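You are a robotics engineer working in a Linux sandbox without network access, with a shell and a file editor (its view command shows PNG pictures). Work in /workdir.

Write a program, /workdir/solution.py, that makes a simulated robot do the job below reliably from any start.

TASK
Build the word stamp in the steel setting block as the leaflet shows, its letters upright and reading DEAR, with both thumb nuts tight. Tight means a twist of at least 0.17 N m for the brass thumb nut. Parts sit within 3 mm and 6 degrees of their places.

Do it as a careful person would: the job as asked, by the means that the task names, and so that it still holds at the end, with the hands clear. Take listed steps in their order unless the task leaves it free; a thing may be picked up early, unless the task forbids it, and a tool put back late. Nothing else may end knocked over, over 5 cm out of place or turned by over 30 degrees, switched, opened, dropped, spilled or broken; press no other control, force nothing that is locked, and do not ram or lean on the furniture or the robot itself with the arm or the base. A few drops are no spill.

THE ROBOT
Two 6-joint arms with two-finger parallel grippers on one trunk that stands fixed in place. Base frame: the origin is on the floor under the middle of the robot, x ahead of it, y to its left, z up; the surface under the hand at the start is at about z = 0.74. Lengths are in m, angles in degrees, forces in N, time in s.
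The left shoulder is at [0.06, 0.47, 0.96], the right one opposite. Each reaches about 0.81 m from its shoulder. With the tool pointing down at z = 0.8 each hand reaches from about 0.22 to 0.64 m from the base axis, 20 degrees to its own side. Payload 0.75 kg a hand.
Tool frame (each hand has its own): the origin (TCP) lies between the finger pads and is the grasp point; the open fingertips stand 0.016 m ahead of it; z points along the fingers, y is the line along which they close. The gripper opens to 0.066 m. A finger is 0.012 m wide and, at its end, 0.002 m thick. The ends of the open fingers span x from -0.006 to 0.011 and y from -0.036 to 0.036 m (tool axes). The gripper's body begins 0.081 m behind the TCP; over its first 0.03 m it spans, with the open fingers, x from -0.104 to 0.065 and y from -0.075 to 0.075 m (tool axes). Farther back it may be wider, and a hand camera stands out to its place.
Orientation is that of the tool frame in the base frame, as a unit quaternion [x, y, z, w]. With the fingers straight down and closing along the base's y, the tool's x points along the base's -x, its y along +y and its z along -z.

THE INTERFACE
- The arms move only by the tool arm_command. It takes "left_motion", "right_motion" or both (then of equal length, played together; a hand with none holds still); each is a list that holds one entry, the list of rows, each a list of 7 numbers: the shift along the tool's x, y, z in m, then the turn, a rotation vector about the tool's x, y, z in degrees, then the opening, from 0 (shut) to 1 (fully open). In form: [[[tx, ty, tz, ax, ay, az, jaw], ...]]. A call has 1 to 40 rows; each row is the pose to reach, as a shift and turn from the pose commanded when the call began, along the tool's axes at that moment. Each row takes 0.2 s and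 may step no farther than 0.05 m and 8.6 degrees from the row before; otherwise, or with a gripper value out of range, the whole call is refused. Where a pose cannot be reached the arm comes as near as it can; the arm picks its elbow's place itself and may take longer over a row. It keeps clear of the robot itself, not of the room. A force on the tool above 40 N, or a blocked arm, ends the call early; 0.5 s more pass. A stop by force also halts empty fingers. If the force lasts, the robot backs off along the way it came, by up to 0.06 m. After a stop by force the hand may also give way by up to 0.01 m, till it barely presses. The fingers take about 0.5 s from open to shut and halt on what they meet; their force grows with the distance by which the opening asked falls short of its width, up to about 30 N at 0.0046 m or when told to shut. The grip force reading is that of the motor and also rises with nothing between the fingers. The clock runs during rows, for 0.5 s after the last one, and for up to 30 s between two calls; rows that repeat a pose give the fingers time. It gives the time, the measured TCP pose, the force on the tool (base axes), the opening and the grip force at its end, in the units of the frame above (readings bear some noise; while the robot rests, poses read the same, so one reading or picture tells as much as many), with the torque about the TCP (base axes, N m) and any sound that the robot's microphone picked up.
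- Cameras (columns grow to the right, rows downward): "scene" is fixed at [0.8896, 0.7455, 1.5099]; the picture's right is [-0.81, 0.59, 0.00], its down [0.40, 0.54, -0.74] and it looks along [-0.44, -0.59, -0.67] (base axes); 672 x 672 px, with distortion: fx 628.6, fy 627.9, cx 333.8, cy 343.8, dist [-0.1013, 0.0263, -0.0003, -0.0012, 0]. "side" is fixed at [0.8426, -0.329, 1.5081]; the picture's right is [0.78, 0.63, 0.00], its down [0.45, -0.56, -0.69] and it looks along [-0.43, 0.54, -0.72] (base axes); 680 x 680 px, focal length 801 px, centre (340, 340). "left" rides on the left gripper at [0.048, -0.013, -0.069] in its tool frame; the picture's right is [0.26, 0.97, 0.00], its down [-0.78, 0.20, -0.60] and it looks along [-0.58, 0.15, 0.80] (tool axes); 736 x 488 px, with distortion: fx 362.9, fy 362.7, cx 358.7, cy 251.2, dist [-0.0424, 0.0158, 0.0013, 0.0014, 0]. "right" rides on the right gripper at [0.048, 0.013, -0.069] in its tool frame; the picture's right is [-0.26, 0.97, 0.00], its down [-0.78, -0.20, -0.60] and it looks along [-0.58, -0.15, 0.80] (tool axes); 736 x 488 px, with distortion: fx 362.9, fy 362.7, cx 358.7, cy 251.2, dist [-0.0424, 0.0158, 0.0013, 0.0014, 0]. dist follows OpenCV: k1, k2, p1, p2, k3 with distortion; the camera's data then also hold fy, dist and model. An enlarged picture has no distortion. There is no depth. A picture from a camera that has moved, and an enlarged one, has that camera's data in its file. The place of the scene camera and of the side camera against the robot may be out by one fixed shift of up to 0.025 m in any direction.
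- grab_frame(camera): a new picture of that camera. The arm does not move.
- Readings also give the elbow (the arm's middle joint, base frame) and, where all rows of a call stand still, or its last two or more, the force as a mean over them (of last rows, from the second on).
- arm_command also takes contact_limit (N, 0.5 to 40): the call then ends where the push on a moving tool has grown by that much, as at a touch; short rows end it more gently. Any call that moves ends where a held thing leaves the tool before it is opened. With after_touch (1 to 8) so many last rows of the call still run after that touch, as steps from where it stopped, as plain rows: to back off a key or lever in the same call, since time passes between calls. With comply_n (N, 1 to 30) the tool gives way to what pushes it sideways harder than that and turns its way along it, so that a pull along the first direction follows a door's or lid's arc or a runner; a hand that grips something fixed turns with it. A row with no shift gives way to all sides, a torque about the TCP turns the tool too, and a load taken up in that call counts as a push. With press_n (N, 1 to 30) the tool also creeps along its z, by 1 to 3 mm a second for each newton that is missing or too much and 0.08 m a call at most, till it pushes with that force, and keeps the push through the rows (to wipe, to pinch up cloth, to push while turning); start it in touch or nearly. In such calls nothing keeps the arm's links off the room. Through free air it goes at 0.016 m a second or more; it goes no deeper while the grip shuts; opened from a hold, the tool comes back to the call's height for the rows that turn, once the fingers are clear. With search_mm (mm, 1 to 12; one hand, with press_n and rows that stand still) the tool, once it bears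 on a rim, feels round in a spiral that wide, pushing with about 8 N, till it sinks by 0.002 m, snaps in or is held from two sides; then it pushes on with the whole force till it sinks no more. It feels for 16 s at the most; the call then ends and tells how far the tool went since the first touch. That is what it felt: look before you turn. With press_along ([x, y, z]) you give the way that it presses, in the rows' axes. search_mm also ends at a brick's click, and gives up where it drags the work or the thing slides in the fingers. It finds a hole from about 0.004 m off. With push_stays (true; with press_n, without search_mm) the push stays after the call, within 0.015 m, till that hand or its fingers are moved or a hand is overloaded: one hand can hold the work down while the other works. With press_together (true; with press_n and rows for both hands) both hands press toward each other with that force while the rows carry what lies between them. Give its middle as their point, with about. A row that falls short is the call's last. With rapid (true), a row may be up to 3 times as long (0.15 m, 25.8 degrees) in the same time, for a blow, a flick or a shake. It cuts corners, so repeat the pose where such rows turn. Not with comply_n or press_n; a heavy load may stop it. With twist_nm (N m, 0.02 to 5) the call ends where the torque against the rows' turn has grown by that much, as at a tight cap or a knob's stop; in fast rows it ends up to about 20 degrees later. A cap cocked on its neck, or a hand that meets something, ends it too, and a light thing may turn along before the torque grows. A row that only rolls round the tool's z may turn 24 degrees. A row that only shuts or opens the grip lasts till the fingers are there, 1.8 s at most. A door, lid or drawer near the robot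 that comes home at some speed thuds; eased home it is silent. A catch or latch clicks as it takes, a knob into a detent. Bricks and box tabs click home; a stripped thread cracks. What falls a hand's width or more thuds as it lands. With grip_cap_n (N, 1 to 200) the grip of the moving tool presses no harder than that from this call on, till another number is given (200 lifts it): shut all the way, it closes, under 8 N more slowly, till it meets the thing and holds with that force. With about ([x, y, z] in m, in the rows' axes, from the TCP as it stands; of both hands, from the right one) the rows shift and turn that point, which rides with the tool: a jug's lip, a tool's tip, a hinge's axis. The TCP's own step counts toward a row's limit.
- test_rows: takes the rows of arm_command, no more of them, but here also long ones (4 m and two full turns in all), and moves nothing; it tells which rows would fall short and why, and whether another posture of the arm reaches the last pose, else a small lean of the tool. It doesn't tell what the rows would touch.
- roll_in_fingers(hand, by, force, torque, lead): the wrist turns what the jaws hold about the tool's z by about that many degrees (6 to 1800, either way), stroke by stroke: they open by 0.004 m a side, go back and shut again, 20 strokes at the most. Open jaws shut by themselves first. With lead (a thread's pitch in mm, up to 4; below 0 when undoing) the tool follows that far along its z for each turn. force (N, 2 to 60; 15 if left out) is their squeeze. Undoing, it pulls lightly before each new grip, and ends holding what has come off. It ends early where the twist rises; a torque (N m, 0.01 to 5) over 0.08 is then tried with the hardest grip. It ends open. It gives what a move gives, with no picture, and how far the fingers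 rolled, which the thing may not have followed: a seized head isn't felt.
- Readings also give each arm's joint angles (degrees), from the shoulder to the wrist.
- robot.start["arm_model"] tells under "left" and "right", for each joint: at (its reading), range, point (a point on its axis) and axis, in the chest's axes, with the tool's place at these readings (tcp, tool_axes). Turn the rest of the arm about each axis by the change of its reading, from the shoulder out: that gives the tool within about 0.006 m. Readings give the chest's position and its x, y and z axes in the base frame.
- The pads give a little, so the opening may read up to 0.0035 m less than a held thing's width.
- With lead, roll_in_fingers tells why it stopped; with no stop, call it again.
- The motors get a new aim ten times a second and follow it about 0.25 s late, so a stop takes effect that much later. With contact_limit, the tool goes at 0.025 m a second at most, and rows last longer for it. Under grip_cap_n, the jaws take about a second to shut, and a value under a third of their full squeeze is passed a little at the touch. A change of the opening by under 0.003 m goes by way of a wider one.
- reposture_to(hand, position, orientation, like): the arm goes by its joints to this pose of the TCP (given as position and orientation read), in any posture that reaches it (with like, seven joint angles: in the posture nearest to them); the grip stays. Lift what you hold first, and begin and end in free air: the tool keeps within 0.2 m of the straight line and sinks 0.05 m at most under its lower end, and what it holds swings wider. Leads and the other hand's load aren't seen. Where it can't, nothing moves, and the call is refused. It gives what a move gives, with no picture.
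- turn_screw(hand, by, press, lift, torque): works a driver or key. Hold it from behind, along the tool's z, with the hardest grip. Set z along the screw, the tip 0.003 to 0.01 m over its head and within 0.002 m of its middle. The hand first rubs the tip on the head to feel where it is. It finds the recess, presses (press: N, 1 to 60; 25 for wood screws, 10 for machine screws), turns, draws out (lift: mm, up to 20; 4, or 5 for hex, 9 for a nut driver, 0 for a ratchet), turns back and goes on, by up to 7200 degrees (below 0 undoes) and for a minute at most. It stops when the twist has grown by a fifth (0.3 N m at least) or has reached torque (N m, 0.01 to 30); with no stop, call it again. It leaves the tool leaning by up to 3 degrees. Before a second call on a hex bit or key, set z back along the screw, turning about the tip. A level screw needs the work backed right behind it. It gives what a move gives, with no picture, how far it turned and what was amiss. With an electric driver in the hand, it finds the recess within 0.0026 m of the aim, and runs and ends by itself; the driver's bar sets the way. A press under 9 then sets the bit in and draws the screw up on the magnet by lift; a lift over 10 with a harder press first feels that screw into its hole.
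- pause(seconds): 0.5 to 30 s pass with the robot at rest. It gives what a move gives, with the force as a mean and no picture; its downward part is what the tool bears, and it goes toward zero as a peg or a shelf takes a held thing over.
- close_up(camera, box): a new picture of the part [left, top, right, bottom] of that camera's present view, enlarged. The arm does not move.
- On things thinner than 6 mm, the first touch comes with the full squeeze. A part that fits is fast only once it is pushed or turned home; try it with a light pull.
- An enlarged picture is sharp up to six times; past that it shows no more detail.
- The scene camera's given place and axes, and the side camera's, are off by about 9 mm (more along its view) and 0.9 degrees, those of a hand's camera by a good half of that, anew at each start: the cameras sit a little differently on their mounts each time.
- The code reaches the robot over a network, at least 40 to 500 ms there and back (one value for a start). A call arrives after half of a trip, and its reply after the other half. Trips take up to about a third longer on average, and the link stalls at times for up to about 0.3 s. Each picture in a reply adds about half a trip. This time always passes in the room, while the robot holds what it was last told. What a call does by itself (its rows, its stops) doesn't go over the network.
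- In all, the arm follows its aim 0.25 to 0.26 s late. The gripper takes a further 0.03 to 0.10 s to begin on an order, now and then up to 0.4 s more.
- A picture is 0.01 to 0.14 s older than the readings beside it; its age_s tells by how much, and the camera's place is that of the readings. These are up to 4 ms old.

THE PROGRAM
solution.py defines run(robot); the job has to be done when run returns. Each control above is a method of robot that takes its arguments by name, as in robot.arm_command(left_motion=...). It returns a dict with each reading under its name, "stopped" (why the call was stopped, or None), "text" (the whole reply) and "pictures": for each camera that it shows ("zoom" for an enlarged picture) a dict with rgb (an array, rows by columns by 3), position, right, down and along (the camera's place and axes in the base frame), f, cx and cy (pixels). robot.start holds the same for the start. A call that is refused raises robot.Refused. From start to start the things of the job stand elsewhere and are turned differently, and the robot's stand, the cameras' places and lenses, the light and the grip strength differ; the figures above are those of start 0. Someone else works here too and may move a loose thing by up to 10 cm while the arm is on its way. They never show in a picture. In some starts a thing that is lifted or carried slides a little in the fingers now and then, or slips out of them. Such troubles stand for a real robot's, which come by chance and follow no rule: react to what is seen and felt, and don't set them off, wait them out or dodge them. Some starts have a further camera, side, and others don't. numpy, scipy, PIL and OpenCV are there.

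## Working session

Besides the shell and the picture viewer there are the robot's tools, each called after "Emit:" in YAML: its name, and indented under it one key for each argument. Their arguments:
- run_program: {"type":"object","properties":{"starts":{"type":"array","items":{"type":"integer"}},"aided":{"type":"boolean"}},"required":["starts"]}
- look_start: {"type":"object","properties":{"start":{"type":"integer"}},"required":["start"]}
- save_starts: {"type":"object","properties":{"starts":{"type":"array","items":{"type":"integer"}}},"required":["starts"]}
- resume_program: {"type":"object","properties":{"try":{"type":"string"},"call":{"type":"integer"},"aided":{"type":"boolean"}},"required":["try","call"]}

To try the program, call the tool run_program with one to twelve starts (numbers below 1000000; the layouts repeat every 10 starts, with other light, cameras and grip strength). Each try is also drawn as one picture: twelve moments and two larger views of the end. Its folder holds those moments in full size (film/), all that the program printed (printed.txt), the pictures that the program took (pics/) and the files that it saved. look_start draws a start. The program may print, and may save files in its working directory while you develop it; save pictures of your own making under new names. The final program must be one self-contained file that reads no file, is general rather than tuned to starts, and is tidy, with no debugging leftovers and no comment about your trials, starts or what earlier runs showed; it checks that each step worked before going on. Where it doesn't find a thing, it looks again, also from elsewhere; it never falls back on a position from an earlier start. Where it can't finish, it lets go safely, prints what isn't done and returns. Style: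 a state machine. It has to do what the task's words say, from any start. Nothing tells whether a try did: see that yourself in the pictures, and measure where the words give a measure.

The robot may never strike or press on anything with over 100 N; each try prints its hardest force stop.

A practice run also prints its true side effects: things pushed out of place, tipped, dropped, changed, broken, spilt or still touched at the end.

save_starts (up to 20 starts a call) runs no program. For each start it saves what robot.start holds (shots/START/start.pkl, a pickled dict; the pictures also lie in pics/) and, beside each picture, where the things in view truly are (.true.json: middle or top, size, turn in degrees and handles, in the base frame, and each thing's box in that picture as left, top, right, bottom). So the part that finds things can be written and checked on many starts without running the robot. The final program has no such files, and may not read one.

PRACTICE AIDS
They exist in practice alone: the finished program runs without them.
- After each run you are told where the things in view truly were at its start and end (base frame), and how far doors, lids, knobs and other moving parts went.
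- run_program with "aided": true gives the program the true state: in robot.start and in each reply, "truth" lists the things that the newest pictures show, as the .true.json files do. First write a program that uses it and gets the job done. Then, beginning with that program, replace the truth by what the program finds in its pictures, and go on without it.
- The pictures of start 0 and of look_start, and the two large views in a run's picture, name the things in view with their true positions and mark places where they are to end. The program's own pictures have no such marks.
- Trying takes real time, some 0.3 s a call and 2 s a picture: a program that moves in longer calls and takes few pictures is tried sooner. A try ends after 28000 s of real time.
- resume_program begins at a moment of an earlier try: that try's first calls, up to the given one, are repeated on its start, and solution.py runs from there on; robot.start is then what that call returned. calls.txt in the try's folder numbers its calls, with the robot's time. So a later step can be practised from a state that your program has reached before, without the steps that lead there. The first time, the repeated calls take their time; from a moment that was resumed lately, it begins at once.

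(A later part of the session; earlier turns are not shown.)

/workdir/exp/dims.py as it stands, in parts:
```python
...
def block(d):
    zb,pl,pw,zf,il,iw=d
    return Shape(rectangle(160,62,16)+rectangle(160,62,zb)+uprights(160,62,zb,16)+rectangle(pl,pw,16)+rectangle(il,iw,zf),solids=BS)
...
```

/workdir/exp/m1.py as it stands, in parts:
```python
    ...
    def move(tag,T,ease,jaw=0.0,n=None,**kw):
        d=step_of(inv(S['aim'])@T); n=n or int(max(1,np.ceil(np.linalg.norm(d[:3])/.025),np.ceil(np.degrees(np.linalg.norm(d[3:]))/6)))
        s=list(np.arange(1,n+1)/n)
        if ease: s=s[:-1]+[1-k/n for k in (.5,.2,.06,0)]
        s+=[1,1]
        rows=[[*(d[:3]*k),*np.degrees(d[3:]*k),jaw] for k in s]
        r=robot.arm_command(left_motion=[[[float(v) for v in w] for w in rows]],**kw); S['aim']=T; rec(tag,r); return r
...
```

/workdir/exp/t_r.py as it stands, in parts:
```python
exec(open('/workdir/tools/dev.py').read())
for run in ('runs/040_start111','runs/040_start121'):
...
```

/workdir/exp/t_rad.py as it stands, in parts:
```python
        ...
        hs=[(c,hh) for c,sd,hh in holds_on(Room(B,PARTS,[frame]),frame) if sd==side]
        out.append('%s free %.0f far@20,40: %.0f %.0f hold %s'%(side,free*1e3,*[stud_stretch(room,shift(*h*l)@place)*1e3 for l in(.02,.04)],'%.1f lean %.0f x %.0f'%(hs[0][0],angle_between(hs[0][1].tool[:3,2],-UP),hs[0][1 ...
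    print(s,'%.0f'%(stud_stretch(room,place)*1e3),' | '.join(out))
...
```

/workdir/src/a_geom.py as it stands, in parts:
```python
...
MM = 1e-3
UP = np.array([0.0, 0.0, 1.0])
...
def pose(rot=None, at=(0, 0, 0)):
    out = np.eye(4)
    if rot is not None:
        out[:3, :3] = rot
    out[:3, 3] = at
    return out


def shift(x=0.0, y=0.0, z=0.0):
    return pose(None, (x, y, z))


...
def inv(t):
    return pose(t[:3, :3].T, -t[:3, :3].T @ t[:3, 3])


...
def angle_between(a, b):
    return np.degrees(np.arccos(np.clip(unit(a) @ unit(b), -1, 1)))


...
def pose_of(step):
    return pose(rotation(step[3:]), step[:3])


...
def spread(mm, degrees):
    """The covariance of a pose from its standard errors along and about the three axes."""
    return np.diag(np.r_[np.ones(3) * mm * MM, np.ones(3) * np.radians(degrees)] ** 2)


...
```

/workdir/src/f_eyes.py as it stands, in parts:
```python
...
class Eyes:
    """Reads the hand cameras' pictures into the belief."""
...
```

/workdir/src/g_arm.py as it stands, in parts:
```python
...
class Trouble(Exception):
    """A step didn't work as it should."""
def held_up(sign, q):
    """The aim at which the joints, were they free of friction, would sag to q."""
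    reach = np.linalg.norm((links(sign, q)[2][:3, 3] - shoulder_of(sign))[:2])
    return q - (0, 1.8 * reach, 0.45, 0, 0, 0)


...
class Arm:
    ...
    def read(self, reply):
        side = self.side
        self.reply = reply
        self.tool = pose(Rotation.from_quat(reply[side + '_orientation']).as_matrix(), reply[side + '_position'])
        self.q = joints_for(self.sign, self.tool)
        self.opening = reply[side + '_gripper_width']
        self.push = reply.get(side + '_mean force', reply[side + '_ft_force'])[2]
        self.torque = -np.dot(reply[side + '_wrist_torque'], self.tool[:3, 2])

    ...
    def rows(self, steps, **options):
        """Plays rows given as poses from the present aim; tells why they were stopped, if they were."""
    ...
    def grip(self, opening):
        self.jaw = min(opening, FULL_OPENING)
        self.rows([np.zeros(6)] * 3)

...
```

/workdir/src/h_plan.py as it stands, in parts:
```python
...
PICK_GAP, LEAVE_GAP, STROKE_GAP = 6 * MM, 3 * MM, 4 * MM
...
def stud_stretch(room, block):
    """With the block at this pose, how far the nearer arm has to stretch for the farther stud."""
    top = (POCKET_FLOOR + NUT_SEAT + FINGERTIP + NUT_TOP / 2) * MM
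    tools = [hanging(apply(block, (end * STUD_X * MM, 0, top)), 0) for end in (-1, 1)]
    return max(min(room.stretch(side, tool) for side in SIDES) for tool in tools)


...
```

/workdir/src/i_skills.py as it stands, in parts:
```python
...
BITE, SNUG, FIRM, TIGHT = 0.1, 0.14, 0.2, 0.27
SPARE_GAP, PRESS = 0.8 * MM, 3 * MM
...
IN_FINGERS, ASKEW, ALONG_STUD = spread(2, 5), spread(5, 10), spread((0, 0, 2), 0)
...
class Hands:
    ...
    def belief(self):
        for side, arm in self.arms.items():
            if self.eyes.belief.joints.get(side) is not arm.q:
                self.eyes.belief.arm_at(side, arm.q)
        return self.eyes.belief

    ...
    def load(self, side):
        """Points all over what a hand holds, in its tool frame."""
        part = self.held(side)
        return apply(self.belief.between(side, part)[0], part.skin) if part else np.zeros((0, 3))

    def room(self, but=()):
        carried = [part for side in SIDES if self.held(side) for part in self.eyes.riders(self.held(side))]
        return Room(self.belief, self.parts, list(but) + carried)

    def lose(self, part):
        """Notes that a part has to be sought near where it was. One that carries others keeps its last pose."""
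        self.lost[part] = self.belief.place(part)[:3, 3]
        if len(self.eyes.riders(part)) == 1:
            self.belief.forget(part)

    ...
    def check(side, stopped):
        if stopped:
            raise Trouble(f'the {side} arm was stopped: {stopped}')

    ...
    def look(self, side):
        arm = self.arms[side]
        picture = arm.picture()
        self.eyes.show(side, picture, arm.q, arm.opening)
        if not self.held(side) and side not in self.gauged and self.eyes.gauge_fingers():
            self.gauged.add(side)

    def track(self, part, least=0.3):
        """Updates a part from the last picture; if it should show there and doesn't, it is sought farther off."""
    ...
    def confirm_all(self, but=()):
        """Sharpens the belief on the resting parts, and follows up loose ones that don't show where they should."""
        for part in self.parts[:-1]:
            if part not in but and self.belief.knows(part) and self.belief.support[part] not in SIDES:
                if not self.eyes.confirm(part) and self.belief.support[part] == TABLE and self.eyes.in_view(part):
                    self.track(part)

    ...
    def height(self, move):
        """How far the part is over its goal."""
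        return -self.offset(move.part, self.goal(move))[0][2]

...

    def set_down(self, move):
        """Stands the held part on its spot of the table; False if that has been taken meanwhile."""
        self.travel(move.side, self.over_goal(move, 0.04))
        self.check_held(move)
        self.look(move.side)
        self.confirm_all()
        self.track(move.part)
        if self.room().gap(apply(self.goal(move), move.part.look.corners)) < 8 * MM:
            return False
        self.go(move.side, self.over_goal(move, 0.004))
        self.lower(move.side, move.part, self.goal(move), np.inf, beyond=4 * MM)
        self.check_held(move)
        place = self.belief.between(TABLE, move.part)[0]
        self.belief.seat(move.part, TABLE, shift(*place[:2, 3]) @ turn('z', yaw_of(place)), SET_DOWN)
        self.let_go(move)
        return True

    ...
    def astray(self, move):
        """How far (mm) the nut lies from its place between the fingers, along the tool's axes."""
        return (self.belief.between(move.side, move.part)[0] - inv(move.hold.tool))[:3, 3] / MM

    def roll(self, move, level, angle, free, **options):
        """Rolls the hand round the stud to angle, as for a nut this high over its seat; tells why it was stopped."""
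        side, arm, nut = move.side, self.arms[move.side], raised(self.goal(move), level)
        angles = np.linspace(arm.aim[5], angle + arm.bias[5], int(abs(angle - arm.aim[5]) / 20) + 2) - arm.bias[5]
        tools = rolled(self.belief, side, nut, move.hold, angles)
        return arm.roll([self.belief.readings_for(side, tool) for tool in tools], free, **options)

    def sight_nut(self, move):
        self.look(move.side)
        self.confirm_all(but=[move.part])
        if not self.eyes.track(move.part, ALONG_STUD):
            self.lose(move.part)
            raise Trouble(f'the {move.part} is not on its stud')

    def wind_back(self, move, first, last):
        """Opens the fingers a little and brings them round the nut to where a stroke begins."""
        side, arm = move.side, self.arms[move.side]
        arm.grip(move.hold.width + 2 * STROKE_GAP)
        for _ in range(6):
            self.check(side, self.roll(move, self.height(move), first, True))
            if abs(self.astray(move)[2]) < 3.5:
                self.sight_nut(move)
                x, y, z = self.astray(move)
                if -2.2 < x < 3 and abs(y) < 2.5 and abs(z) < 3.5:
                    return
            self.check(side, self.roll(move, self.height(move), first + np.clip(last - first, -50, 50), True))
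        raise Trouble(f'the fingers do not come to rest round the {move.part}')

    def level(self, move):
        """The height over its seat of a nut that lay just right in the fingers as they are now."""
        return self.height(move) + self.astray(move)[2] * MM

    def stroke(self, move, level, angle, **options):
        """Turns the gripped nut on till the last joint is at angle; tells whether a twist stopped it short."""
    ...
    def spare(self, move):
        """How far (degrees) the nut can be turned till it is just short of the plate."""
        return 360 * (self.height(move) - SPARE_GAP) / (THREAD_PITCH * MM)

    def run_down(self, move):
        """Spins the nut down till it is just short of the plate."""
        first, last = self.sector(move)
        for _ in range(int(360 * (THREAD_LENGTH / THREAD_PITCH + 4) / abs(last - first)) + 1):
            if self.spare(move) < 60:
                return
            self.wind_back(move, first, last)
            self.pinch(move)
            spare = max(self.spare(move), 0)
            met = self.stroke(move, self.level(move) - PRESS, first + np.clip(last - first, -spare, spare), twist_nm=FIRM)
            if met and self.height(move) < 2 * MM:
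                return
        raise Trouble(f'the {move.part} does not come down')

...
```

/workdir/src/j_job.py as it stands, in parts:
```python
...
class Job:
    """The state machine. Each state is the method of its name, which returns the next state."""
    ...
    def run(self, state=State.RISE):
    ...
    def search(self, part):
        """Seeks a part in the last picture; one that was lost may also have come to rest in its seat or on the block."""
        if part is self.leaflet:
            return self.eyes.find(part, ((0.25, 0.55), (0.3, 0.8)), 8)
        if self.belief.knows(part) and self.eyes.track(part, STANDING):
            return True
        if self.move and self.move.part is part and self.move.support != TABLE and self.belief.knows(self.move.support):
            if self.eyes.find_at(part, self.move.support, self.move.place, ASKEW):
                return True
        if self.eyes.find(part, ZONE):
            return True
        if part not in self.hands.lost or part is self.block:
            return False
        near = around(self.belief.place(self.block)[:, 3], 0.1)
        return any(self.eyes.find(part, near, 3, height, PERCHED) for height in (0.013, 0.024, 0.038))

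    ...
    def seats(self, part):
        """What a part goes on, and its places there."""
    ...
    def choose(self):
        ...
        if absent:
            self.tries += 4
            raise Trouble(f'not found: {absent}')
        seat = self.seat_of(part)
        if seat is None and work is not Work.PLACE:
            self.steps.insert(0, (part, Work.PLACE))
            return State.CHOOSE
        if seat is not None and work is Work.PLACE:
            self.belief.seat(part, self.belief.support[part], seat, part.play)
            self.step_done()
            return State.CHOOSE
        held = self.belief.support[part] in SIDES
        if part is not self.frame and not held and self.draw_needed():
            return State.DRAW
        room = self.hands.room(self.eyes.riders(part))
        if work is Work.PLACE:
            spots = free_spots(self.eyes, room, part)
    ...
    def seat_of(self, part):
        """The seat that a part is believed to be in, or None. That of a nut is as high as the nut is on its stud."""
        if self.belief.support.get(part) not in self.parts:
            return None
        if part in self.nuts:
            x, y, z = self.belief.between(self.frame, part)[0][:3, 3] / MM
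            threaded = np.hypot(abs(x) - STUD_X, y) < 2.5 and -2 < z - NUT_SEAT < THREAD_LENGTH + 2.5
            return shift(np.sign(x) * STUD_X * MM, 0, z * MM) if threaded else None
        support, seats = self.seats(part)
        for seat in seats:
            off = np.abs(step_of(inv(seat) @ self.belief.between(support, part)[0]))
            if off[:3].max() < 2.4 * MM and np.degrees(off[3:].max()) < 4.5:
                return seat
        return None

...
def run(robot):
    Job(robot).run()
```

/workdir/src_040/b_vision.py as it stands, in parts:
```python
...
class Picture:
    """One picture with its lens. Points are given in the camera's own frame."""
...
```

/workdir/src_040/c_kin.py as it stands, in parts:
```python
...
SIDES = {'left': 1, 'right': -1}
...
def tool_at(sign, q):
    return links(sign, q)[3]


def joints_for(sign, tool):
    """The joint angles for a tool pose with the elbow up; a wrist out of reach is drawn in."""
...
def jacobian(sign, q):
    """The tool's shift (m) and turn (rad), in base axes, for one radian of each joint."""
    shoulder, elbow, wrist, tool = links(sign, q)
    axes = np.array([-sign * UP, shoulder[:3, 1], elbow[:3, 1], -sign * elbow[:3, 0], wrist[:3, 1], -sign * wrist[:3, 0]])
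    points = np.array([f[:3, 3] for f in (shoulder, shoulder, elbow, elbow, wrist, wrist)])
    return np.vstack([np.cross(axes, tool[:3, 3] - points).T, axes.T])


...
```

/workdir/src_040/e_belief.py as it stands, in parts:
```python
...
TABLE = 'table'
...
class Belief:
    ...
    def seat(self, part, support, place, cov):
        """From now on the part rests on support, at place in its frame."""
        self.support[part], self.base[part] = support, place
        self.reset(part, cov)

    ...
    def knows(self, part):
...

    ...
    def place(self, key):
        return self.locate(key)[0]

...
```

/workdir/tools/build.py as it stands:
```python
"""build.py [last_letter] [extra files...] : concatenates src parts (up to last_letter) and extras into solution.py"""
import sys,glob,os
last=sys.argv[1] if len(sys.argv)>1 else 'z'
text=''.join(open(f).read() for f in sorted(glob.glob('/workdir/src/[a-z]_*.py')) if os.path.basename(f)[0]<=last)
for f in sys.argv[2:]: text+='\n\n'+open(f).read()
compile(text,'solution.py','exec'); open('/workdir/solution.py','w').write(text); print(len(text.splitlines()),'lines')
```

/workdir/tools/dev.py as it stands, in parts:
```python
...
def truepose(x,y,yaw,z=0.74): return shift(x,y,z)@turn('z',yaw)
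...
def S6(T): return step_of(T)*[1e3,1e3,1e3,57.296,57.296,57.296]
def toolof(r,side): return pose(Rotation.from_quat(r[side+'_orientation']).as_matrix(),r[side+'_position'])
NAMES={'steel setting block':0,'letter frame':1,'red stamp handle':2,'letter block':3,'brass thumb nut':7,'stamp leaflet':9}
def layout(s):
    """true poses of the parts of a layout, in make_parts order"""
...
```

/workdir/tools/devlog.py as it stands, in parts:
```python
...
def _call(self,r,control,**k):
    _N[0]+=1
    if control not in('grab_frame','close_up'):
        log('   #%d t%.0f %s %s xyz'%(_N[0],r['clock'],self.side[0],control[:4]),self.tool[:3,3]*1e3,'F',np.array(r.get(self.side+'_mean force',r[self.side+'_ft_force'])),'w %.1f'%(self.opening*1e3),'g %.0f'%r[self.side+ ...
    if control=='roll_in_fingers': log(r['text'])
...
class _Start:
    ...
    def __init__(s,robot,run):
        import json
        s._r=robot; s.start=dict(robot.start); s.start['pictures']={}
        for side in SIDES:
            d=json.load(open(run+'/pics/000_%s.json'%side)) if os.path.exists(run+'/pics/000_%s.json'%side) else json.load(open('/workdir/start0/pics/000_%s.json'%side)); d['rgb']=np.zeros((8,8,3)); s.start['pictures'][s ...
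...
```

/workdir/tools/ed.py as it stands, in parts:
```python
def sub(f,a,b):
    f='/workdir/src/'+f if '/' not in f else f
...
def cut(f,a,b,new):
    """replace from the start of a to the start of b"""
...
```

```bash
cd /workdir && cat > /tmp/e3.py <<'E'
exec(open('/workdir/tools/ed.py').read())
f='j_job.py'
sub(f,'''        if self.belief.support.get(part) not in self.parts:
            return None
        if part in self.nuts:''','''        if not self.belief.knows(part) or self.belief.support[part] in SIDES:
            return None
        if part in self.nuts:''')
sub(f,'self.belief.seat(part, self.belief.support[part], seat, part.play)','self.belief.seat(part, self.seats(part)[0], seat, part.play)')
sub(f,'''        """Seeks a part in the last picture; one that was lost may also have come to rest in its seat or on the block."""''','''        """Seeks a part in the last picture; a lost one may also have come to rest in its seat or on the block."""''')
f='i_skills.py'
cut(f,'    def sight_nut','    def level(','''    def wind_back(self, move, first, last):
        """Opens the fingers a little and brings them round the nut to where a stroke begins."""
        side, arm, seen = move.side, self.arms[move.side], []
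        arm.grip(move.hold.width + 2 * STROKE_GAP)
        for _ in range(6):
            self.check(side, self.roll(move, self.height(move), first, True))
            if abs(self.astray(move)[2]) < 3.5:
                self.look(side)
                self.confirm_all(but=[move.part])
                seen.append(self.eyes.track(move.part, ALONG_STUD))
                x, y, z = self.astray(move)
                if seen[-1] and -2.2 < x < 3 and abs(y) < 2.5 and abs(z) < 3.5:
                    return
            self.check(side, self.roll(move, self.height(move), first + np.clip(last - first, -50, 50), True))
        if seen and not any(seen):
            self.lose(move.part)
        raise Trouble(f'the fingers do not come to rest round the {move.part}')

''')
sub(f,'''            spare = max(self.spare(move), 0)
            met = self.stroke(move, self.level(move) - PRESS, first + np.clip(last - first, -spare, spare), twist_nm=FIRM)
            if met and self.height(move) < 2 * MM:''','''            end = first + np.sign(last - first) * np.clip(self.spare(move), 0, abs(last - first))
            if self.stroke(move, self.level(move) - PRESS, end, twist_nm=FIRM) and self.height(move) < 2 * MM:''')
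sub('c_kin.py','''    axes = np.array([-sign * UP, shoulder[:3, 1], elbow[:3, 1], -sign * elbow[:3, 0], wrist[:3, 1], -sign * wrist[:3, 0]])''','''    axes = np.array([-sign * UP, shoulder[:3, 1], elbow[:3, 1],
                     -sign * elbow[:3, 0], wrist[:3, 1], -sign * wrist[:3, 0]])''')
E
python /tmp/e3.py && cat > exp/t_fake.py <<'E'
"""kinematic dry run: a fake robot that moves perfectly and a fake vision that knows the truth"""
exec(open('/workdir/tools/dev.py').read())
s=int(sys.argv[1]); T=layout(s)
if len(T)<10: T.append(truepose(.39,.6,-90))
class Fake:
    class Refused(Exception): pass
    def __init__(f):
        f.start=pickle.load(open(f'/workdir/shots/{s}/start.pkl','rb')); f.aim={k:toolof(f.start,k) for k in SIDES}; f.jaw={k:.066 for k in SIDES}; f.n=0; f.t=0; f.torque=0
        f.mount={k:inv(f.aim[k])@Picture(f.start['pictures'][k]).given for k in SIDES}
    def tool(f,k):
        q=joints_for(SIDES[k],f.aim[k]); return tool_at(SIDES[k],2*q-held_up(SIDES[k],q))
    def reply(f):
        r={'stopped':None,'text':'','clock':f.t}; f.n+=1
        for k in SIDES:
            t=f.tool(k); r.update({k+'_orientation':Rotation.from_matrix(t[:3,:3]).as_quat(),k+'_position':t[:3,3],k+'_gripper_width':f.jaw[k],k+'_ft_force':np.zeros(3),k+'_wrist_torque':-f.torque*t[:3,2],k+'_gripper_force':0})
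        return r
    def arm_command(f,left_motion=None,right_motion=None,**o):
        k='left' if left_motion else 'right'; rows=(left_motion or right_motion)[0]; assert 1<=len(rows)<=40,len(rows)
        P=[np.eye(4)]+[pose_of(np.r_[r[:3],np.radians(r[3:6])]) for r in rows]
        for a,b in zip(P,P[1:]):
            d=S6(inv(a)@b); ang=np.linalg.norm(d[3:]); assert np.linalg.norm(d[:3])<50 and (ang<8.6 or (ang<24 and np.linalg.norm(d[:3])<2 and np.hypot(*d[3:5])<2)),d
        f.aim[k]=f.aim[k]@P[-1]; f.jaw[k]=max(rows[-1][6]*.066,J.move.hold.width-.001 if J.move and rows[-1][6]==0 else 0); f.t+=.5+.2*len(rows)
        f.torque=.3*(J.move is not None and J.move.part in J.nuts and rows[-1][6]==0 and J.belief.support[J.move.part]==J.frame and J.hands.height(J.move)<0)
        return f.reply()
    def reposture_to(f,hand,position,orientation,like): f.aim[hand]=pose(Rotation.from_quat(orientation).as_matrix(),position); f.t+=1.5; return f.reply()
    def grab_frame(f,camera):
        d=dict(f.start['pictures'][camera]); c=f.tool(camera)@f.mount[camera]; d.update(position=c[:3,3],right=c[:3,0],down=c[:3,1],along=c[:3,2]); f.t+=.5; return {'pictures':{camera:d}}
def _find(e,part,*a,**k): e.belief.seat(part,TABLE,shift(z=-.74)@T[e.parts.index(part)],spread(.1,.1)); return True
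Eyes.find=_find; Eyes.track=Eyes.confirm=Eyes.gauge_fingers=lambda *a,**k:True; Eyes.map_table=lambda e:e.bare.fill(True)
F=Fake(); J=Job(F); t0=time.time()
for n in('pick','draw','set_down','screw'):
    def w(f,n):
        def g(j):
            m=j.move; print('  ',n,m.part,m.side,'lean %.0f'%angle_between(m.hold.tool[:3,2],-UP),*([j.way*1e3] if n=='draw' else []),'t%.0f'%F.t); return f(j)
        return g
    if n!='pick' or '-v' in sys.argv: setattr(Job,n,w(getattr(Job,n),n))
_p=print
def print(*a):
    if not str(a[0]).startswith('The ') or 'not' in a[0]: _p(*a)
J.run(); _p('layout',s,'calls',F.n,'sim %.0f cpu %.0f'%(F.t,time.time()-t0),'stretch %.0f'%(stud_stretch(J.hands.room(),J.belief.place(J.block))*1e3),'drawn',J.drawn*1e3)
E
(for s in 0 1 2 3 4; do python exp/t_fake.py $s; done > /tmp/a.txt 2>&1 &  for s in 5 6 7 8 9; do python exp/t_fake.py $s; done > /tmp/b.txt 2>&1; wait); cat /tmp/a.txt /tmp/b.txt
```

```text
   draw frame left lean 0 [-15.11  13.1    0.  ] t65
   set_down letter D left lean 20 t99
   set_down letter E right lean 0 t199
   set_down handle right lean 10 t391
   set_down first nut right lean 1 t491
   screw first nut left lean 1 t564
   screw second nut left lean 1 t707
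   screw first nut left lean 1 t828
   screw second nut left lean 1 t888
layout 0 calls 455 sim 928 cpu 26 stretch 568 drawn [-14.49  12.61   0.  ]
   set_down letter R left lean 30 t227
   set_down first nut left lean 12 t371
   screw first nut left lean 1 t449
   screw second nut left lean 1 t585
   screw first nut left lean 1 t704
   screw second nut left lean 1 t755
layout 1 calls 383 sim 790 cpu 23 stretch 575 drawn [0. 0. 0.]
   draw frame left lean 0 [-28.79  27.76   0.  ] t55
   set_down letter D right lean 0 t98
   set_down first nut right lean 1 t411
   screw first nut left lean 1 t480
   set_down second nut right lean 1 t593
   screw second nut left lean 1 t662
   screw first nut left lean 1 t787
   screw second nut left lean 1 t839
layout 2 calls 422 sim 881 cpu 30 stretch 581 drawn [-28.19  27.27   0.  ]
   draw frame left lean 10 [-28.52  28.05   0.  ] t60
   set_down letter D right lean 0 t102
   set_down first nut right lean 1 t402
   screw first nut left lean 1 t477
   set_down second nut right lean 1 t594
   screw second nut left lean 1 t674
   screw first nut left lean 1 t801
   screw second nut left lean 1 t848
layout 3 calls 424 sim 889 cpu 28 stretch 587 drawn [-26.47  27.35   0.  ]
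   draw frame left lean 0 [-29.88  26.6    0.  ] t61
   set_down letter D right lean 30 t105
   set_down first nut right lean 1 t407
   screw first nut left lean 1 t482
   set_down second nut right lean 1 t592
   screw second nut left lean 1 t663
   screw first nut left lean 1 t782
   screw second nut left lean 1 t852
layout 4 calls 416 sim 884 cpu 22 stretch 588 drawn [-28.46  25.26   0.  ]
   set_down letter D right lean 0 t77
   set_down first nut left lean 12 t364
   screw first nut left lean 1 t428
   screw second nut left lean 1 t561
   screw first nut left lean 1 t679
   screw second nut left lean 1 t730
layout 5 calls 386 sim 767 cpu 33 stretch 550 drawn [0. 0. 0.]
   draw frame left lean 0 [-29.15  27.39   0.  ] t56
   screw first nut left lean 1 t374
   set_down second nut right lean 1 t489
   screw second nut left lean 1 t561
   screw first nut left lean 1 t681
   screw second nut left lean 1 t734
layout 6 calls 384 sim 770 cpu 23 stretch 581 drawn [-29.49  27.3    0.  ]
   draw frame left lean 30 [-24.11  26.73   0.  ] t62
   draw frame right lean 20 [-12.55 -15.57   0.  ] t97
   screw first nut left lean 1 t476
   screw second nut right lean 1 t626
   screw first nut left lean 1 t751
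   screw second nut right lean 1 t810
layout 7 calls 400 sim 860 cpu 20 stretch 577 drawn [-33.26  12.07   0.  ]
   set_down letter D left lean 20 t68
   set_down letter A left lean 20 t200
   screw first nut left lean 1 t426
   set_down second nut right lean 22 t540
   screw second nut left lean 1 t615
   screw first nut left lean 1 t744
   screw second nut left lean 1 t794
layout 8 calls 409 sim 838 cpu 28 stretch 507 drawn [0. 0. 0.]
   set_down letter E left lean 30 t117
   set_down first nut right lean 1 t367
   screw first nut left lean 1 t436
   set_down second nut left lean 12 t547
   screw second nut left lean 1 t618
   screw first nut left lean 1 t737
   screw second nut left lean 1 t788
layout 9 calls 406 sim 825 cpu 21 stretch 533 drawn [0. 0. 0.]
```

```bash
cd /workdir && python tools/build.py z tools/devlog.py && wc -l src/*.py solution.py && cat tools/devlog.py
```

```text
2254 lines
   182 src/a_geom.py
   225 src/b_vision.py
    52 src/c_kin.py
   202 src/d_parts.py
   144 src/e_belief.py
   195 src/f_eyes.py
   182 src/g_arm.py
   229 src/h_plan.py
   409 src/i_skills.py
   308 src/j_job.py
  2254 solution.py
  4382 total
# ---- dev logging (appended at build time only)
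import sys,pickle,time,traceback,os
np.set_printoptions(precision=2,suppress=True,linewidth=200)
_LOG=open('log.txt','w'); _N=[0]; _J=[None]
def log(*a): print(*a,file=_LOG,flush=True)
def S6(T): return step_of(T)*[1e3,1e3,1e3,57.296,57.296,57.296]
def draw(pic,items,others=(),img=None):
    im=np.ascontiguousarray(pic.rgb[:,:,::-1].astype(np.uint8)) if img is None else img
    for shape,place in items:
        e=Edges(pic,shape,place,others,3,piece_px=9)
        if not e.count: continue
        g,w=e.match(np.zeros(e.count),1.0)
        for p,ww in zip(e.origin,w):
            cv2.circle(im,tuple(int(round(v*16)) for v in p),14,(0,255,0) if ww>0.15 else (255,0,255),-1,cv2.LINE_AA,4)
    return im
def overlay(eyes):
    B=eyes.belief; im=draw(eyes.picture,[(eyes.fingers,B.between(eyes.camera,eyes.side)[0])])
    for p in eyes.parts:
        if B.knows(p): im=draw(eyes.picture,[(p.look.shape,B.between(eyes.camera,p)[0])],eyes.screens(B,[p]),im)
    return im
_pend=[None]
def _flush():
    if _pend[0]:
        eyes,name=_pend[0]; _pend[0]=None
        im=overlay(eyes); cv2.putText(im,name,(5,20),0,.6,(0,255,255),2); cv2.imwrite(name+'.jpg',im)
def _wrap(cls,name,after=None,before=None):
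    f=getattr(cls,name)
    def g(self,*a,**k):
        if before: before(self,*a,**k)
        r=f(self,*a,**k)
        if after: after(self,r,*a,**k)
        return r
    setattr(cls,name,g)
def _call(self,r,control,**k):
    _N[0]+=1
    if control not in('grab_frame','close_up'):
        log('   #%d t%.0f %s %s xyz'%(_N[0],r['clock'],self.side[0],control[:4]),self.tool[:3,3]*1e3,'F',np.array(r.get(self.side+'_mean force',r[self.side+'_ft_force'])),'w %.1f'%(self.opening*1e3),'g %.0f'%r[self.side+'_gripper_force'],r['stopped'] or '', *[l for l in r['text'].split('\n') if 'sound' in l or 'heard' in l or 'short' in l])
    if control=='roll_in_fingers': log(r['text'])
_wrap(Arm,'call',_call,lambda s,c,**k:_flush())
_wrap(Arm,'picture',lambda s,r,*a:_N.__setitem__(0,_N[0]+1),lambda s,*a:_flush())
_L={}
_wrap(Sight,'__init__',lambda s,r,*a:_L.__setitem__('s',s))
_wrap(Belief,'learn',lambda s,r,c,k,si,z:_L.update(chi=r,l=si))
def _look(self,r,side):
    _pend[0]=(self.eyes,'v%03d'%_N[0]); log('  look v%03d'%_N[0],side)
    B=self.eyes.belief; P=self.parts; ix=lambda k:P.index(k) if k in P else k
    pickle.dump(dict(x=B.x,cov=B.cov,support={ix(k):ix(v) for k,v in B.support.items()},base={ix(k):v for k,v in B.base.items()},joints=B.joints,side=side,opening=self.arms[side].opening,bare=np.packbits(self.eyes.bare),truth=self.arms[side].reply.get('truth')),open('v%03d.pkl'%_N[0],'wb'))
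_wrap(Hands,'look',_look)
def _rel(self,part):
    B=self.belief
    if not B.knows(part): return ''
    return '%s %s'%(B.support[part],S6(B.between(B.support[part],part)[0]))
_sight=Eyes.sight
def _s(self,belief,part,slack,pinned=False,least=.3):
    r=_sight(self,belief,part,slack,pinned,least); s=_L['s']
    sh=self.share(belief,part,s.place) if not pinned and s.score else 0
    if sh and (slack.any() or (not r and sh>max(least,.3))): log('     sight',part,'ok' if r else 'NO','%.2f,%.2f/%.2f'%(s.score,s.weakest,sh),'moved',S6(inv(belief.between(self.camera,part)[0])@s.place))
    return r
Eyes.sight=_s
_wrap(Eyes,'track',lambda s,r,p,*a,**k:r and log('      ->',p,'on',_rel(s,p),'chi %.0f'%_L['chi']))
_wrap(Eyes,'agrees',lambda s,r,p,*a:r or log('      surprise',p,'%.0f'%_L['chi']))
def _roll(s,r,move,level,angle,free,**k):
    arm=s.arms[move.side]; log('      roll%s q5 %.0f twist %.3f T %.3f Fz %.0f h %.2f lvl %.1f'%('' if free else '*',arm.q[5],arm.sign*(arm.q[5]-arm.aim[5])*.107,arm.torque,arm.push,s.height(move)*1e3,level*1e3),'astray',s.astray(move).round(1),'lag',(arm.aim-arm.q)[1:3],*(['bias',arm.bias[:5]] if free else []),r or '')
_wrap(Hands,'roll',_roll)
_wrap(Hands,'wind_back',lambda s,r,move,*a:log('      wound h %.2f gap %.2f'%(s.height(move)*1e3,s.belief.between(s.parts[2],move.part)[0][2,3]*1e3-PLATE_TOP),'handle',_rel(s,s.parts[2]),'block',S6(s.belief.place(s.parts[0]))[[0,1,5]]))
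_wrap(Arm,'haul',lambda s,r,p:log('      haul lag',s.aim-s.q,'miss',p[-1]-s.q))
_wrap(Hands,'tighten',lambda s,r,m,t:log('      tightened to',t,'loose',r))
MOST_TROUBLES=7
_wrap(Hands,'sector',lambda s,r,*a:log('      sector',np.array(r)))
_wrap(Hands,'draw',None,lambda s,m,way:log('      draw',way*1e3))
_wrap(Hands,'insert',lambda s,r,m,*a:log('      inserted',r,'%.1f'%(s.height(m)*1e3)))
_wrap(Job,'seat_of',lambda s,r,p:log('      sits',p,r is not None,_rel(s,p)))
_wrap(Arm,'trim',None,lambda s,c:log('      trim',c))
_wrap(Eyes,'find',lambda s,r,p,*a,**k:log('     find',p,r,*(['%.2f,%.2f'%(_L['l'].score,_L['l'].weakest),_rel(s,p)] if r else [])))
_wrap(Eyes,'gauge_fingers',lambda s,r:log('     gauge',r))
_OFF=['']
_wrap(Hands,'offset',lambda s,r,key,goal:log('      off',key,r[0]*1e3,np.degrees(r[1])) if sys._getframe(2).f_code.co_name in('lower','centre') else None)
def _mv(m): return 'None' if m is None or m.hold is None else '%s %s hold %s -> %s %s'%(m.part,m.side,np.r_[m.hold.tool[:3,3]*1e3,yaw_of(m.hold.tool@turn('y',180)),angle_between(m.hold.tool[:3,2],-UP)],m.support,S6(m.place))
def _dump(job,state):
    B=job.eyes.belief; P=job.parts; ix=lambda k:P.index(k) if k in P else k; m=job.move
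    plain=lambda o:{k:v for k,v in vars(o).items() if isinstance(v,(int,float,str,set,np.ndarray,np.floating))}
    pickle.dump(dict(x=B.x,cov=B.cov,support={ix(k):ix(v) for k,v in B.support.items()},base={ix(k):v for k,v in B.base.items()},joints=B.joints,bare=np.packbits(job.eyes.bare),
        arms={s:plain(a) for s,a in job.hands.arms.items()},hands=plain(job.hands),lost={ix(k):v for k,v in job.hands.lost.items()},steps=[(ix(p),w.name) for p,w in job.steps],job=plain(job),state=state,
        move=m and (ix(m.part),m.side,m.part.holds.index(m.hold) if m.hold in m.part.holds else 0,ix(m.support),m.place)),open('s%03d_%s.pkl'%(_N[0],state),'wb'))
class _Start:
    """robot whose start holds what a fresh Arm needs"""
    def __init__(s,robot,run):
        import json
        s._r=robot; s.start=dict(robot.start); s.start['pictures']={}
        for side in SIDES:
            d=json.load(open(run+'/pics/000_%s.json'%side)) if os.path.exists(run+'/pics/000_%s.json'%side) else json.load(open('/workdir/start0/pics/000_%s.json'%side)); d['rgb']=np.zeros((8,8,3)); s.start['pictures'][side]=d
    def __getattr__(s,k): return getattr(s._r,k)
def load_job(robot,run,name):
    run='/workdir/runs/'+run; d=pickle.load(open(run+'/'+name+'.pkl','rb')); job=Job(_Start(robot,run)); P=job.parts; ix=lambda k:P[k] if isinstance(k,int) else k
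    B=job.eyes.belief; B.x,B.cov,B.joints=d['x'],d['cov'],d['joints']; _N[0]=int(name[1:4])
    B.support={ix(k):ix(v) for k,v in d['support'].items()}; B.base={ix(k):v for k,v in d['base'].items()}
    job.eyes.bare=np.unpackbits(d['bare'])[:job.eyes.bare.size].reshape(job.eyes.bare.shape)>0
    for s,a in job.hands.arms.items():
        a.mount=B.base[s,'mount']
        if 'arms' in d: vars(a).update({k:v for k,v in d['arms'][s].items() if k not in('q','tool')})
    if 'arms' in d:
        vars(job.hands).update(d['hands']); m=d['move']
        if 'steps' in d: job.steps=[(P[i],Work[w]) for i,w in d['steps']]; vars(job).update(d['job']); job.hands.lost={P[k]:v for k,v in d['lost'].items()}
        else: job.steps=job.steps[len(d['done']):]
        if m:
            if isinstance(m[2],int): h=P[m[0]].holds[m[2]]
            else: h=Hold((0,0,0),0,0,0,0); vars(h).update(m[2])
            job.move=Move(P[m[0]],m[1],h,ix(m[3]),m[4])
        job.hands.look(m[1] if m else 'left')
    return job,d
for _st in State:
    if hasattr(Job,_st.name.lower()):
        _wrap(Job,_st.name.lower(),(lambda s,r:log('  move',_mv(s.move))) if _st.name=='CHOOSE' else None,(lambda n:lambda s:(log('==',n,s.move.part if s.move else '','at',_N[0],'cpu %.0f'%time.process_time()),_dump(s,n)))(_st.name))
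_ti=Trouble.__init__
def _t(self,*a): log('!! TROUBLE',*a); _ti(self,*a)
Trouble.__init__=_t
_print=print
def print(*a,**k):
    _print(*a,**k)
    if 'file' not in k: log('>>',*a)
_run=run
def run(robot):
    try: _run(robot)
    finally: _flush()
```

```bash
cd /workdir && cat src/j_job.py
```

```text
# ---------------------------------------------------------------- the job

VIEWS = [('left', (0.28, 0.19, 1.04), -15), ('left', (0.27, 0.05, 1.02), -15), ('left', (0.28, -0.02, 0.97), -15),
         ('left', (0.36, 0.1, 1.0), 60), ('right', (0.27, -0.08, 1.0), 15), ('right', (0.36, -0.03, 0.98), -50),
         ('right', (0.33, -0.16, 0.95), 15), ('left', (0.33, 0.02, 0.95), 0), ('left', (0.31, 0.17, 0.95), 0)]
MOST_TRIES, MOST_TROUBLES = 14, 25


class State(enum.Enum):
    RISE, SURVEY, CHOOSE, PICK, SET_DOWN, INSERT, VERIFY, DRAW, SCREW, INSPECT, RECOVER, RETREAT, END = range(13)


class Work(enum.Enum):
    PLACE, RUN_DOWN, SNUG, TIGHTEN = 'put in place', 'run down', 'made snug', 'tightened'


class Job:
    """The state machine. Each state is the method of its name, which returns the next state."""

    def __init__(self, robot):
        self.parts = make_parts()
        self.block, self.frame, self.handle, *self.letters, first, second, self.leaflet = self.parts
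        self.nuts = [first, second]
        self.hands = Hands(robot, self.parts)
        self.eyes = self.hands.eyes
        # One nut alone would lever the plate up, so both go down before either is tightened.
        self.steps = [(part, Work.PLACE) for part in [self.frame] + self.letters + [self.handle]] + [
            (first, Work.PLACE), (first, Work.RUN_DOWN), (second, Work.PLACE), (second, Work.SNUG),
            (first, Work.TIGHTEN), (second, Work.TIGHTEN)]
        self.move = self.way = self.reading = None
        self.drawn = np.zeros(3)
        self.tries = self.misses = self.troubles = self.draws = self.rounds = 0

    @property
    def belief(self):
        return self.hands.belief

    def run(self, state=State.RISE):
        while state is not State.END:
            try:
                state = getattr(self, state.name.lower())()
            except Trouble as trouble:
                print(f'{state.name.lower()}: {trouble}')
                self.troubles += 1
                if state in (State.PICK, State.SET_DOWN, State.INSERT, State.DRAW):
                    self.move.hold.cost += 0.5
                if state is State.RETREAT:
                    state = State.END
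                else:
                    state = State.RECOVER if self.troubles < MOST_TROUBLES else State.RETREAT
        for part, work in self.steps:
            print(f'Not done: the {part} is not {work.value}.')

    def step_done(self):
        part, work = self.steps.pop(0)
        self.tries = 0
        print(f'The {part} is {work.value}.')

    def rise(self):
        self.hands.rise()
        return State.SURVEY

    # ---- finding the parts

    def missing(self):
        return [part for part in [self.leaflet] + self.parts[:-1]
                if part in self.hands.lost or part not in self.belief.support]

    def views(self):
        """Tool poses to look from: first round the places where parts were lost, then over the whole table."""
        sides = sorted(SIDES, key=lambda side: side in self.hands.parked)
        for part, at in list(self.hands.lost.items()):
            for yaw in (0, 70, -70, 140, -140):
                tool = hanging((*at[:2], 0.93), yaw) @ shift(0.11)
                side = next((side for side in sides if self.hands.room().arm_cost(side, tool) < 1), None)
                if side and part in self.hands.lost:
                    yield side, tool
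        for side, at, yaw in VIEWS:
            yield side, hanging(at, yaw)

    def search(self, part):
        """Seeks a part in the last picture; a lost one may also have come to rest in its seat or on the block."""
        if part is self.leaflet:
            return self.eyes.find(part, ((0.25, 0.55), (0.3, 0.8)), 8)
        if self.belief.knows(part) and self.eyes.track(part, STANDING):
            return True
        if self.move and self.move.part is part and self.move.support != TABLE and self.belief.knows(self.move.support):
            if self.eyes.find_at(part, self.move.support, self.move.place, ASKEW):
                return True
        if self.eyes.find(part, ZONE):
            return True
        if part not in self.hands.lost or part is self.block:
            return False
        near = around(self.belief.place(self.block)[:, 3], 0.1)
        return any(self.eyes.find(part, near, 3, height, PERCHED) for height in (0.013, 0.024, 0.038))

    def survey(self):
        least = 0 if self.eyes.bare.any() else 2
        for count, (side, tool) in enumerate(self.views()):
            if count >= least and not self.missing():
                break
            self.hands.travel(side, tool)
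            self.hands.look(side)
            self.hands.confirm_all(but=self.missing())
            for part in self.missing():
                if self.search(part):
                    self.hands.lost.pop(part, None)
            self.eyes.map_table()
        return State.CHOOSE

    # ---- choosing the next move

    def seats(self, part):
        """What a part goes on, and its places there."""
        if part is self.frame:
            return self.block, [shift(z=POCKET_FLOOR * MM) @ turn('z', yaw) for yaw in (0, 180)]
        if part is self.handle:
            return self.frame, [shift(z=PLATE_SEAT * MM) @ turn('z', yaw) for yaw in (0, 180)]
        if part in self.letters:
            slot = self.letters.index(part)
            if slot == 0:
                self.reading = turn('z', 180 * (self.belief.place(self.frame)[1, 0] > 0))
            return self.frame, [self.reading @ shift((slot - 1.5) * PITCH * MM, 0, LETTER_SEAT * MM)]
        taken = [self.end_of(nut) for nut in self.nuts if (nut, Work.PLACE) not in self.steps]
        return self.frame, [shift(end * STUD_X * MM, 0, NUT_SEAT * MM) @ turn('z', yaw)
                            for end in (-1, 1) if end not in taken for yaw in range(0, 360, 45)]

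    def end_of(self, nut):
        return np.sign(self.belief.between(self.frame, nut)[0][0, 3])

    def picks(self, part):
        if self.belief.support[part] in SIDES:
            return [(0.0, self.move.side, self.move.hold)]
        return holds_on(self.hands.room([part]), part)

    def draw_needed(self):
        """Plans to draw the block nearer, by its frame, if a stud is too far off for a hand to turn its nut well."""
        room = self.hands.room(self.eyes.riders(self.block))
        if self.draws > 3 or stud_stretch(room, self.belief.place(self.block)) < STEADY_REACH + 7 * MM:
            return False
        near = self.hands.room([self.frame])
        picks = holds_on(near, self.frame)
        sides = [side for side in SIDES if any(side in pick for pick in picks)]
        if not sides:
            return False
        side, self.way = plan_draw(self.eyes, room, self.block, sides, self.drawn)
        end = shift(*self.way) @ self.belief.place(self.frame)
        hold = cheapest_at(near, [pick for pick in picks if side in pick], end, LEAVE_GAP)[2]
        if not (hold and self.way.any()):
            return False
        self.move = Move(self.frame, side, hold, self.block, self.belief.between(self.block, self.frame)[0])
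        return True

    def choose(self):
        if not self.steps:
            return State.INSPECT
        part, work = self.steps[0]
        self.tries += 1
        if self.tries > MOST_TRIES:
            return State.RETREAT
        absent = [each for each in self.missing() if each in (part, self.block, self.leaflet)]
        if absent:
            self.tries += 4
            raise Trouble(f'not found: {absent}')
        seat = self.seat_of(part)
        if seat is None and work is not Work.PLACE:
            self.steps.insert(0, (part, Work.PLACE))
            return State.CHOOSE
        if seat is not None and work is Work.PLACE:
            self.belief.seat(part, self.seats(part)[0], seat, part.play)
            self.step_done()
            return State.CHOOSE
        held = self.belief.support[part] in SIDES
        if part is not self.frame and not held and self.draw_needed():
            return State.DRAW
        room = self.hands.room(self.eyes.riders(part))
        if work is Work.PLACE:
            spots = free_spots(self.eyes, room, part)
            move = plan_move(room, part, self.picks(part), *self.seats(part), spots, self.misses * held)
        else:
            move = plan_screwing(room, part, self.frame, shift(*seat[:2, 3], NUT_SEAT * MM))
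        if move is None:
            raise Trouble(f'there is no way to get at the {part}')
        self.move = move
        if work is not Work.PLACE:
            return State.SCREW
        return self.carry() if held else State.PICK

    # ---- handling

    def carry(self):
        return State.SET_DOWN if self.move.support == TABLE else State.INSERT

    def pick(self):
        if not self.hands.reach(self.move):
            return State.CHOOSE
        self.hands.grasp(self.move)
        self.misses = 0
        return self.carry()

    def set_down(self):
        self.hands.set_down(self.move)
        return State.CHOOSE

    def insert(self):
        move, hands = self.move, self.hands
        hands.travel(move.side, hands.vantage(move))
        hands.check_held(move)
        if not hands.sight_anew(move.side, move.support, least=0.15):
            return State.CHOOSE
        hands.travel(move.side, hands.over_goal(move, move.part.mouth + 0.025))
        depth = (THREAD_LENGTH * (move.part in self.nuts) + 3) * MM
        # Feeling round with a long part that is half in would drag the block, so those are aimed anew first.
        if not hands.insert(move, depth, 0 if move.part in (self.frame, self.handle) and self.misses < 2 else 2):
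            print(f'The {move.part} did not go in.')
            self.misses += 1
            hands.withdraw(move.side)
            return State.CHOOSE
        if move.part in self.nuts:
            hands.start_thread(move)
        else:
            self.belief.seat(move.part, move.support, move.place, move.part.play)
        hands.let_go(move)
        return State.VERIFY

    def seat_of(self, part):
        """The seat that a part is believed to be in, or None. That of a nut is as high as the nut is on its stud."""
        if not self.belief.knows(part) or self.belief.support[part] in SIDES:
            return None
        if part in self.nuts:
            x, y, z = self.belief.between(self.frame, part)[0][:3, 3] / MM
            threaded = np.hypot(abs(x) - STUD_X, y) < 2.5 and -2 < z - NUT_SEAT < THREAD_LENGTH + 2.5
            return shift(np.sign(x) * STUD_X * MM, 0, z * MM) if threaded else None
        support, seats = self.seats(part)
        for seat in seats:
            off = np.abs(step_of(inv(seat) @ self.belief.between(support, part)[0]))
            if off[:3].max() < 2.4 * MM and np.degrees(off[3:].max()) < 4.5:
                return seat
        return None

    def verify(self):
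        part, side = self.move.part, self.move.side
        self.hands.look(side)
        for below in self.belief.stack(part)[:-1]:
            self.hands.track(below)
        if not self.eyes.track(part, ASKEW):
            self.hands.lose(part)
            raise Trouble(f'the {part} is not where it was left')
        return State.CHOOSE

    def draw(self):
        if self.hands.reach(self.move):
            start = self.belief.place(self.block)
            self.draws, self.drawn = self.draws + 1, self.drawn + self.way
            self.hands.draw(self.move, self.way)
            self.hands.sight_anew(self.move.side, self.frame)
            self.drawn += (self.belief.place(self.block) - start)[:3, 3] - self.way
        return State.CHOOSE

    def screw(self):
        move, hands, (nut, work) = self.move, self.hands, self.steps[0]
        self.belief.seat(nut, self.frame, raised(move.place, hands.height(move)), nut.play)
        if not hands.reach(move):
            return State.CHOOSE
        hands.run_down(move)
        loose = work is not Work.RUN_DOWN and hands.tighten(move, TIGHT if work is Work.TIGHTEN else SNUG)
        hands.let_go(move)
        self.step_done()
        # A nut that still had some way to go has pressed the plate down, which may have eased the other one.
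        if not self.steps and loose > 25 and self.rounds < 3:
            self.rounds += 1
            self.steps = [(other, Work.TIGHTEN) for other in self.nuts if other is not nut]
        return State.CHOOSE

    # ---- ending

    def inspect(self):
        self.hands.sight_anew(self.move.side, self.move.part)
        for part in [self.handle] + self.nuts:
            if not self.eyes.confirm(part):
                self.eyes.track(part, ASKEW)
            if self.seat_of(part) is None:
                self.steps.append((part, Work.PLACE))
        return State.RETREAT

    def recover(self):
        for side in SIDES:
            if side not in self.hands.parked:
                self.hands.back_off(side)
        return State.SURVEY

    def retreat(self):
        for side in SIDES:
            part = self.hands.held(side)
            if part:
                room, table = self.hands.room(), self.belief.place(TABLE)
                for spot in free_spots(self.eyes, room, part):
                    if room.cost(side, spot, self.move.hold, LEAVE_GAP) < np.inf and self.hands.set_down(
                            Move(part, side, self.move.hold, TABLE, inv(table) @ spot)):
                        break
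            self.hands.park(side)
        return State.END


def run(robot):
    Job(robot).run()
```

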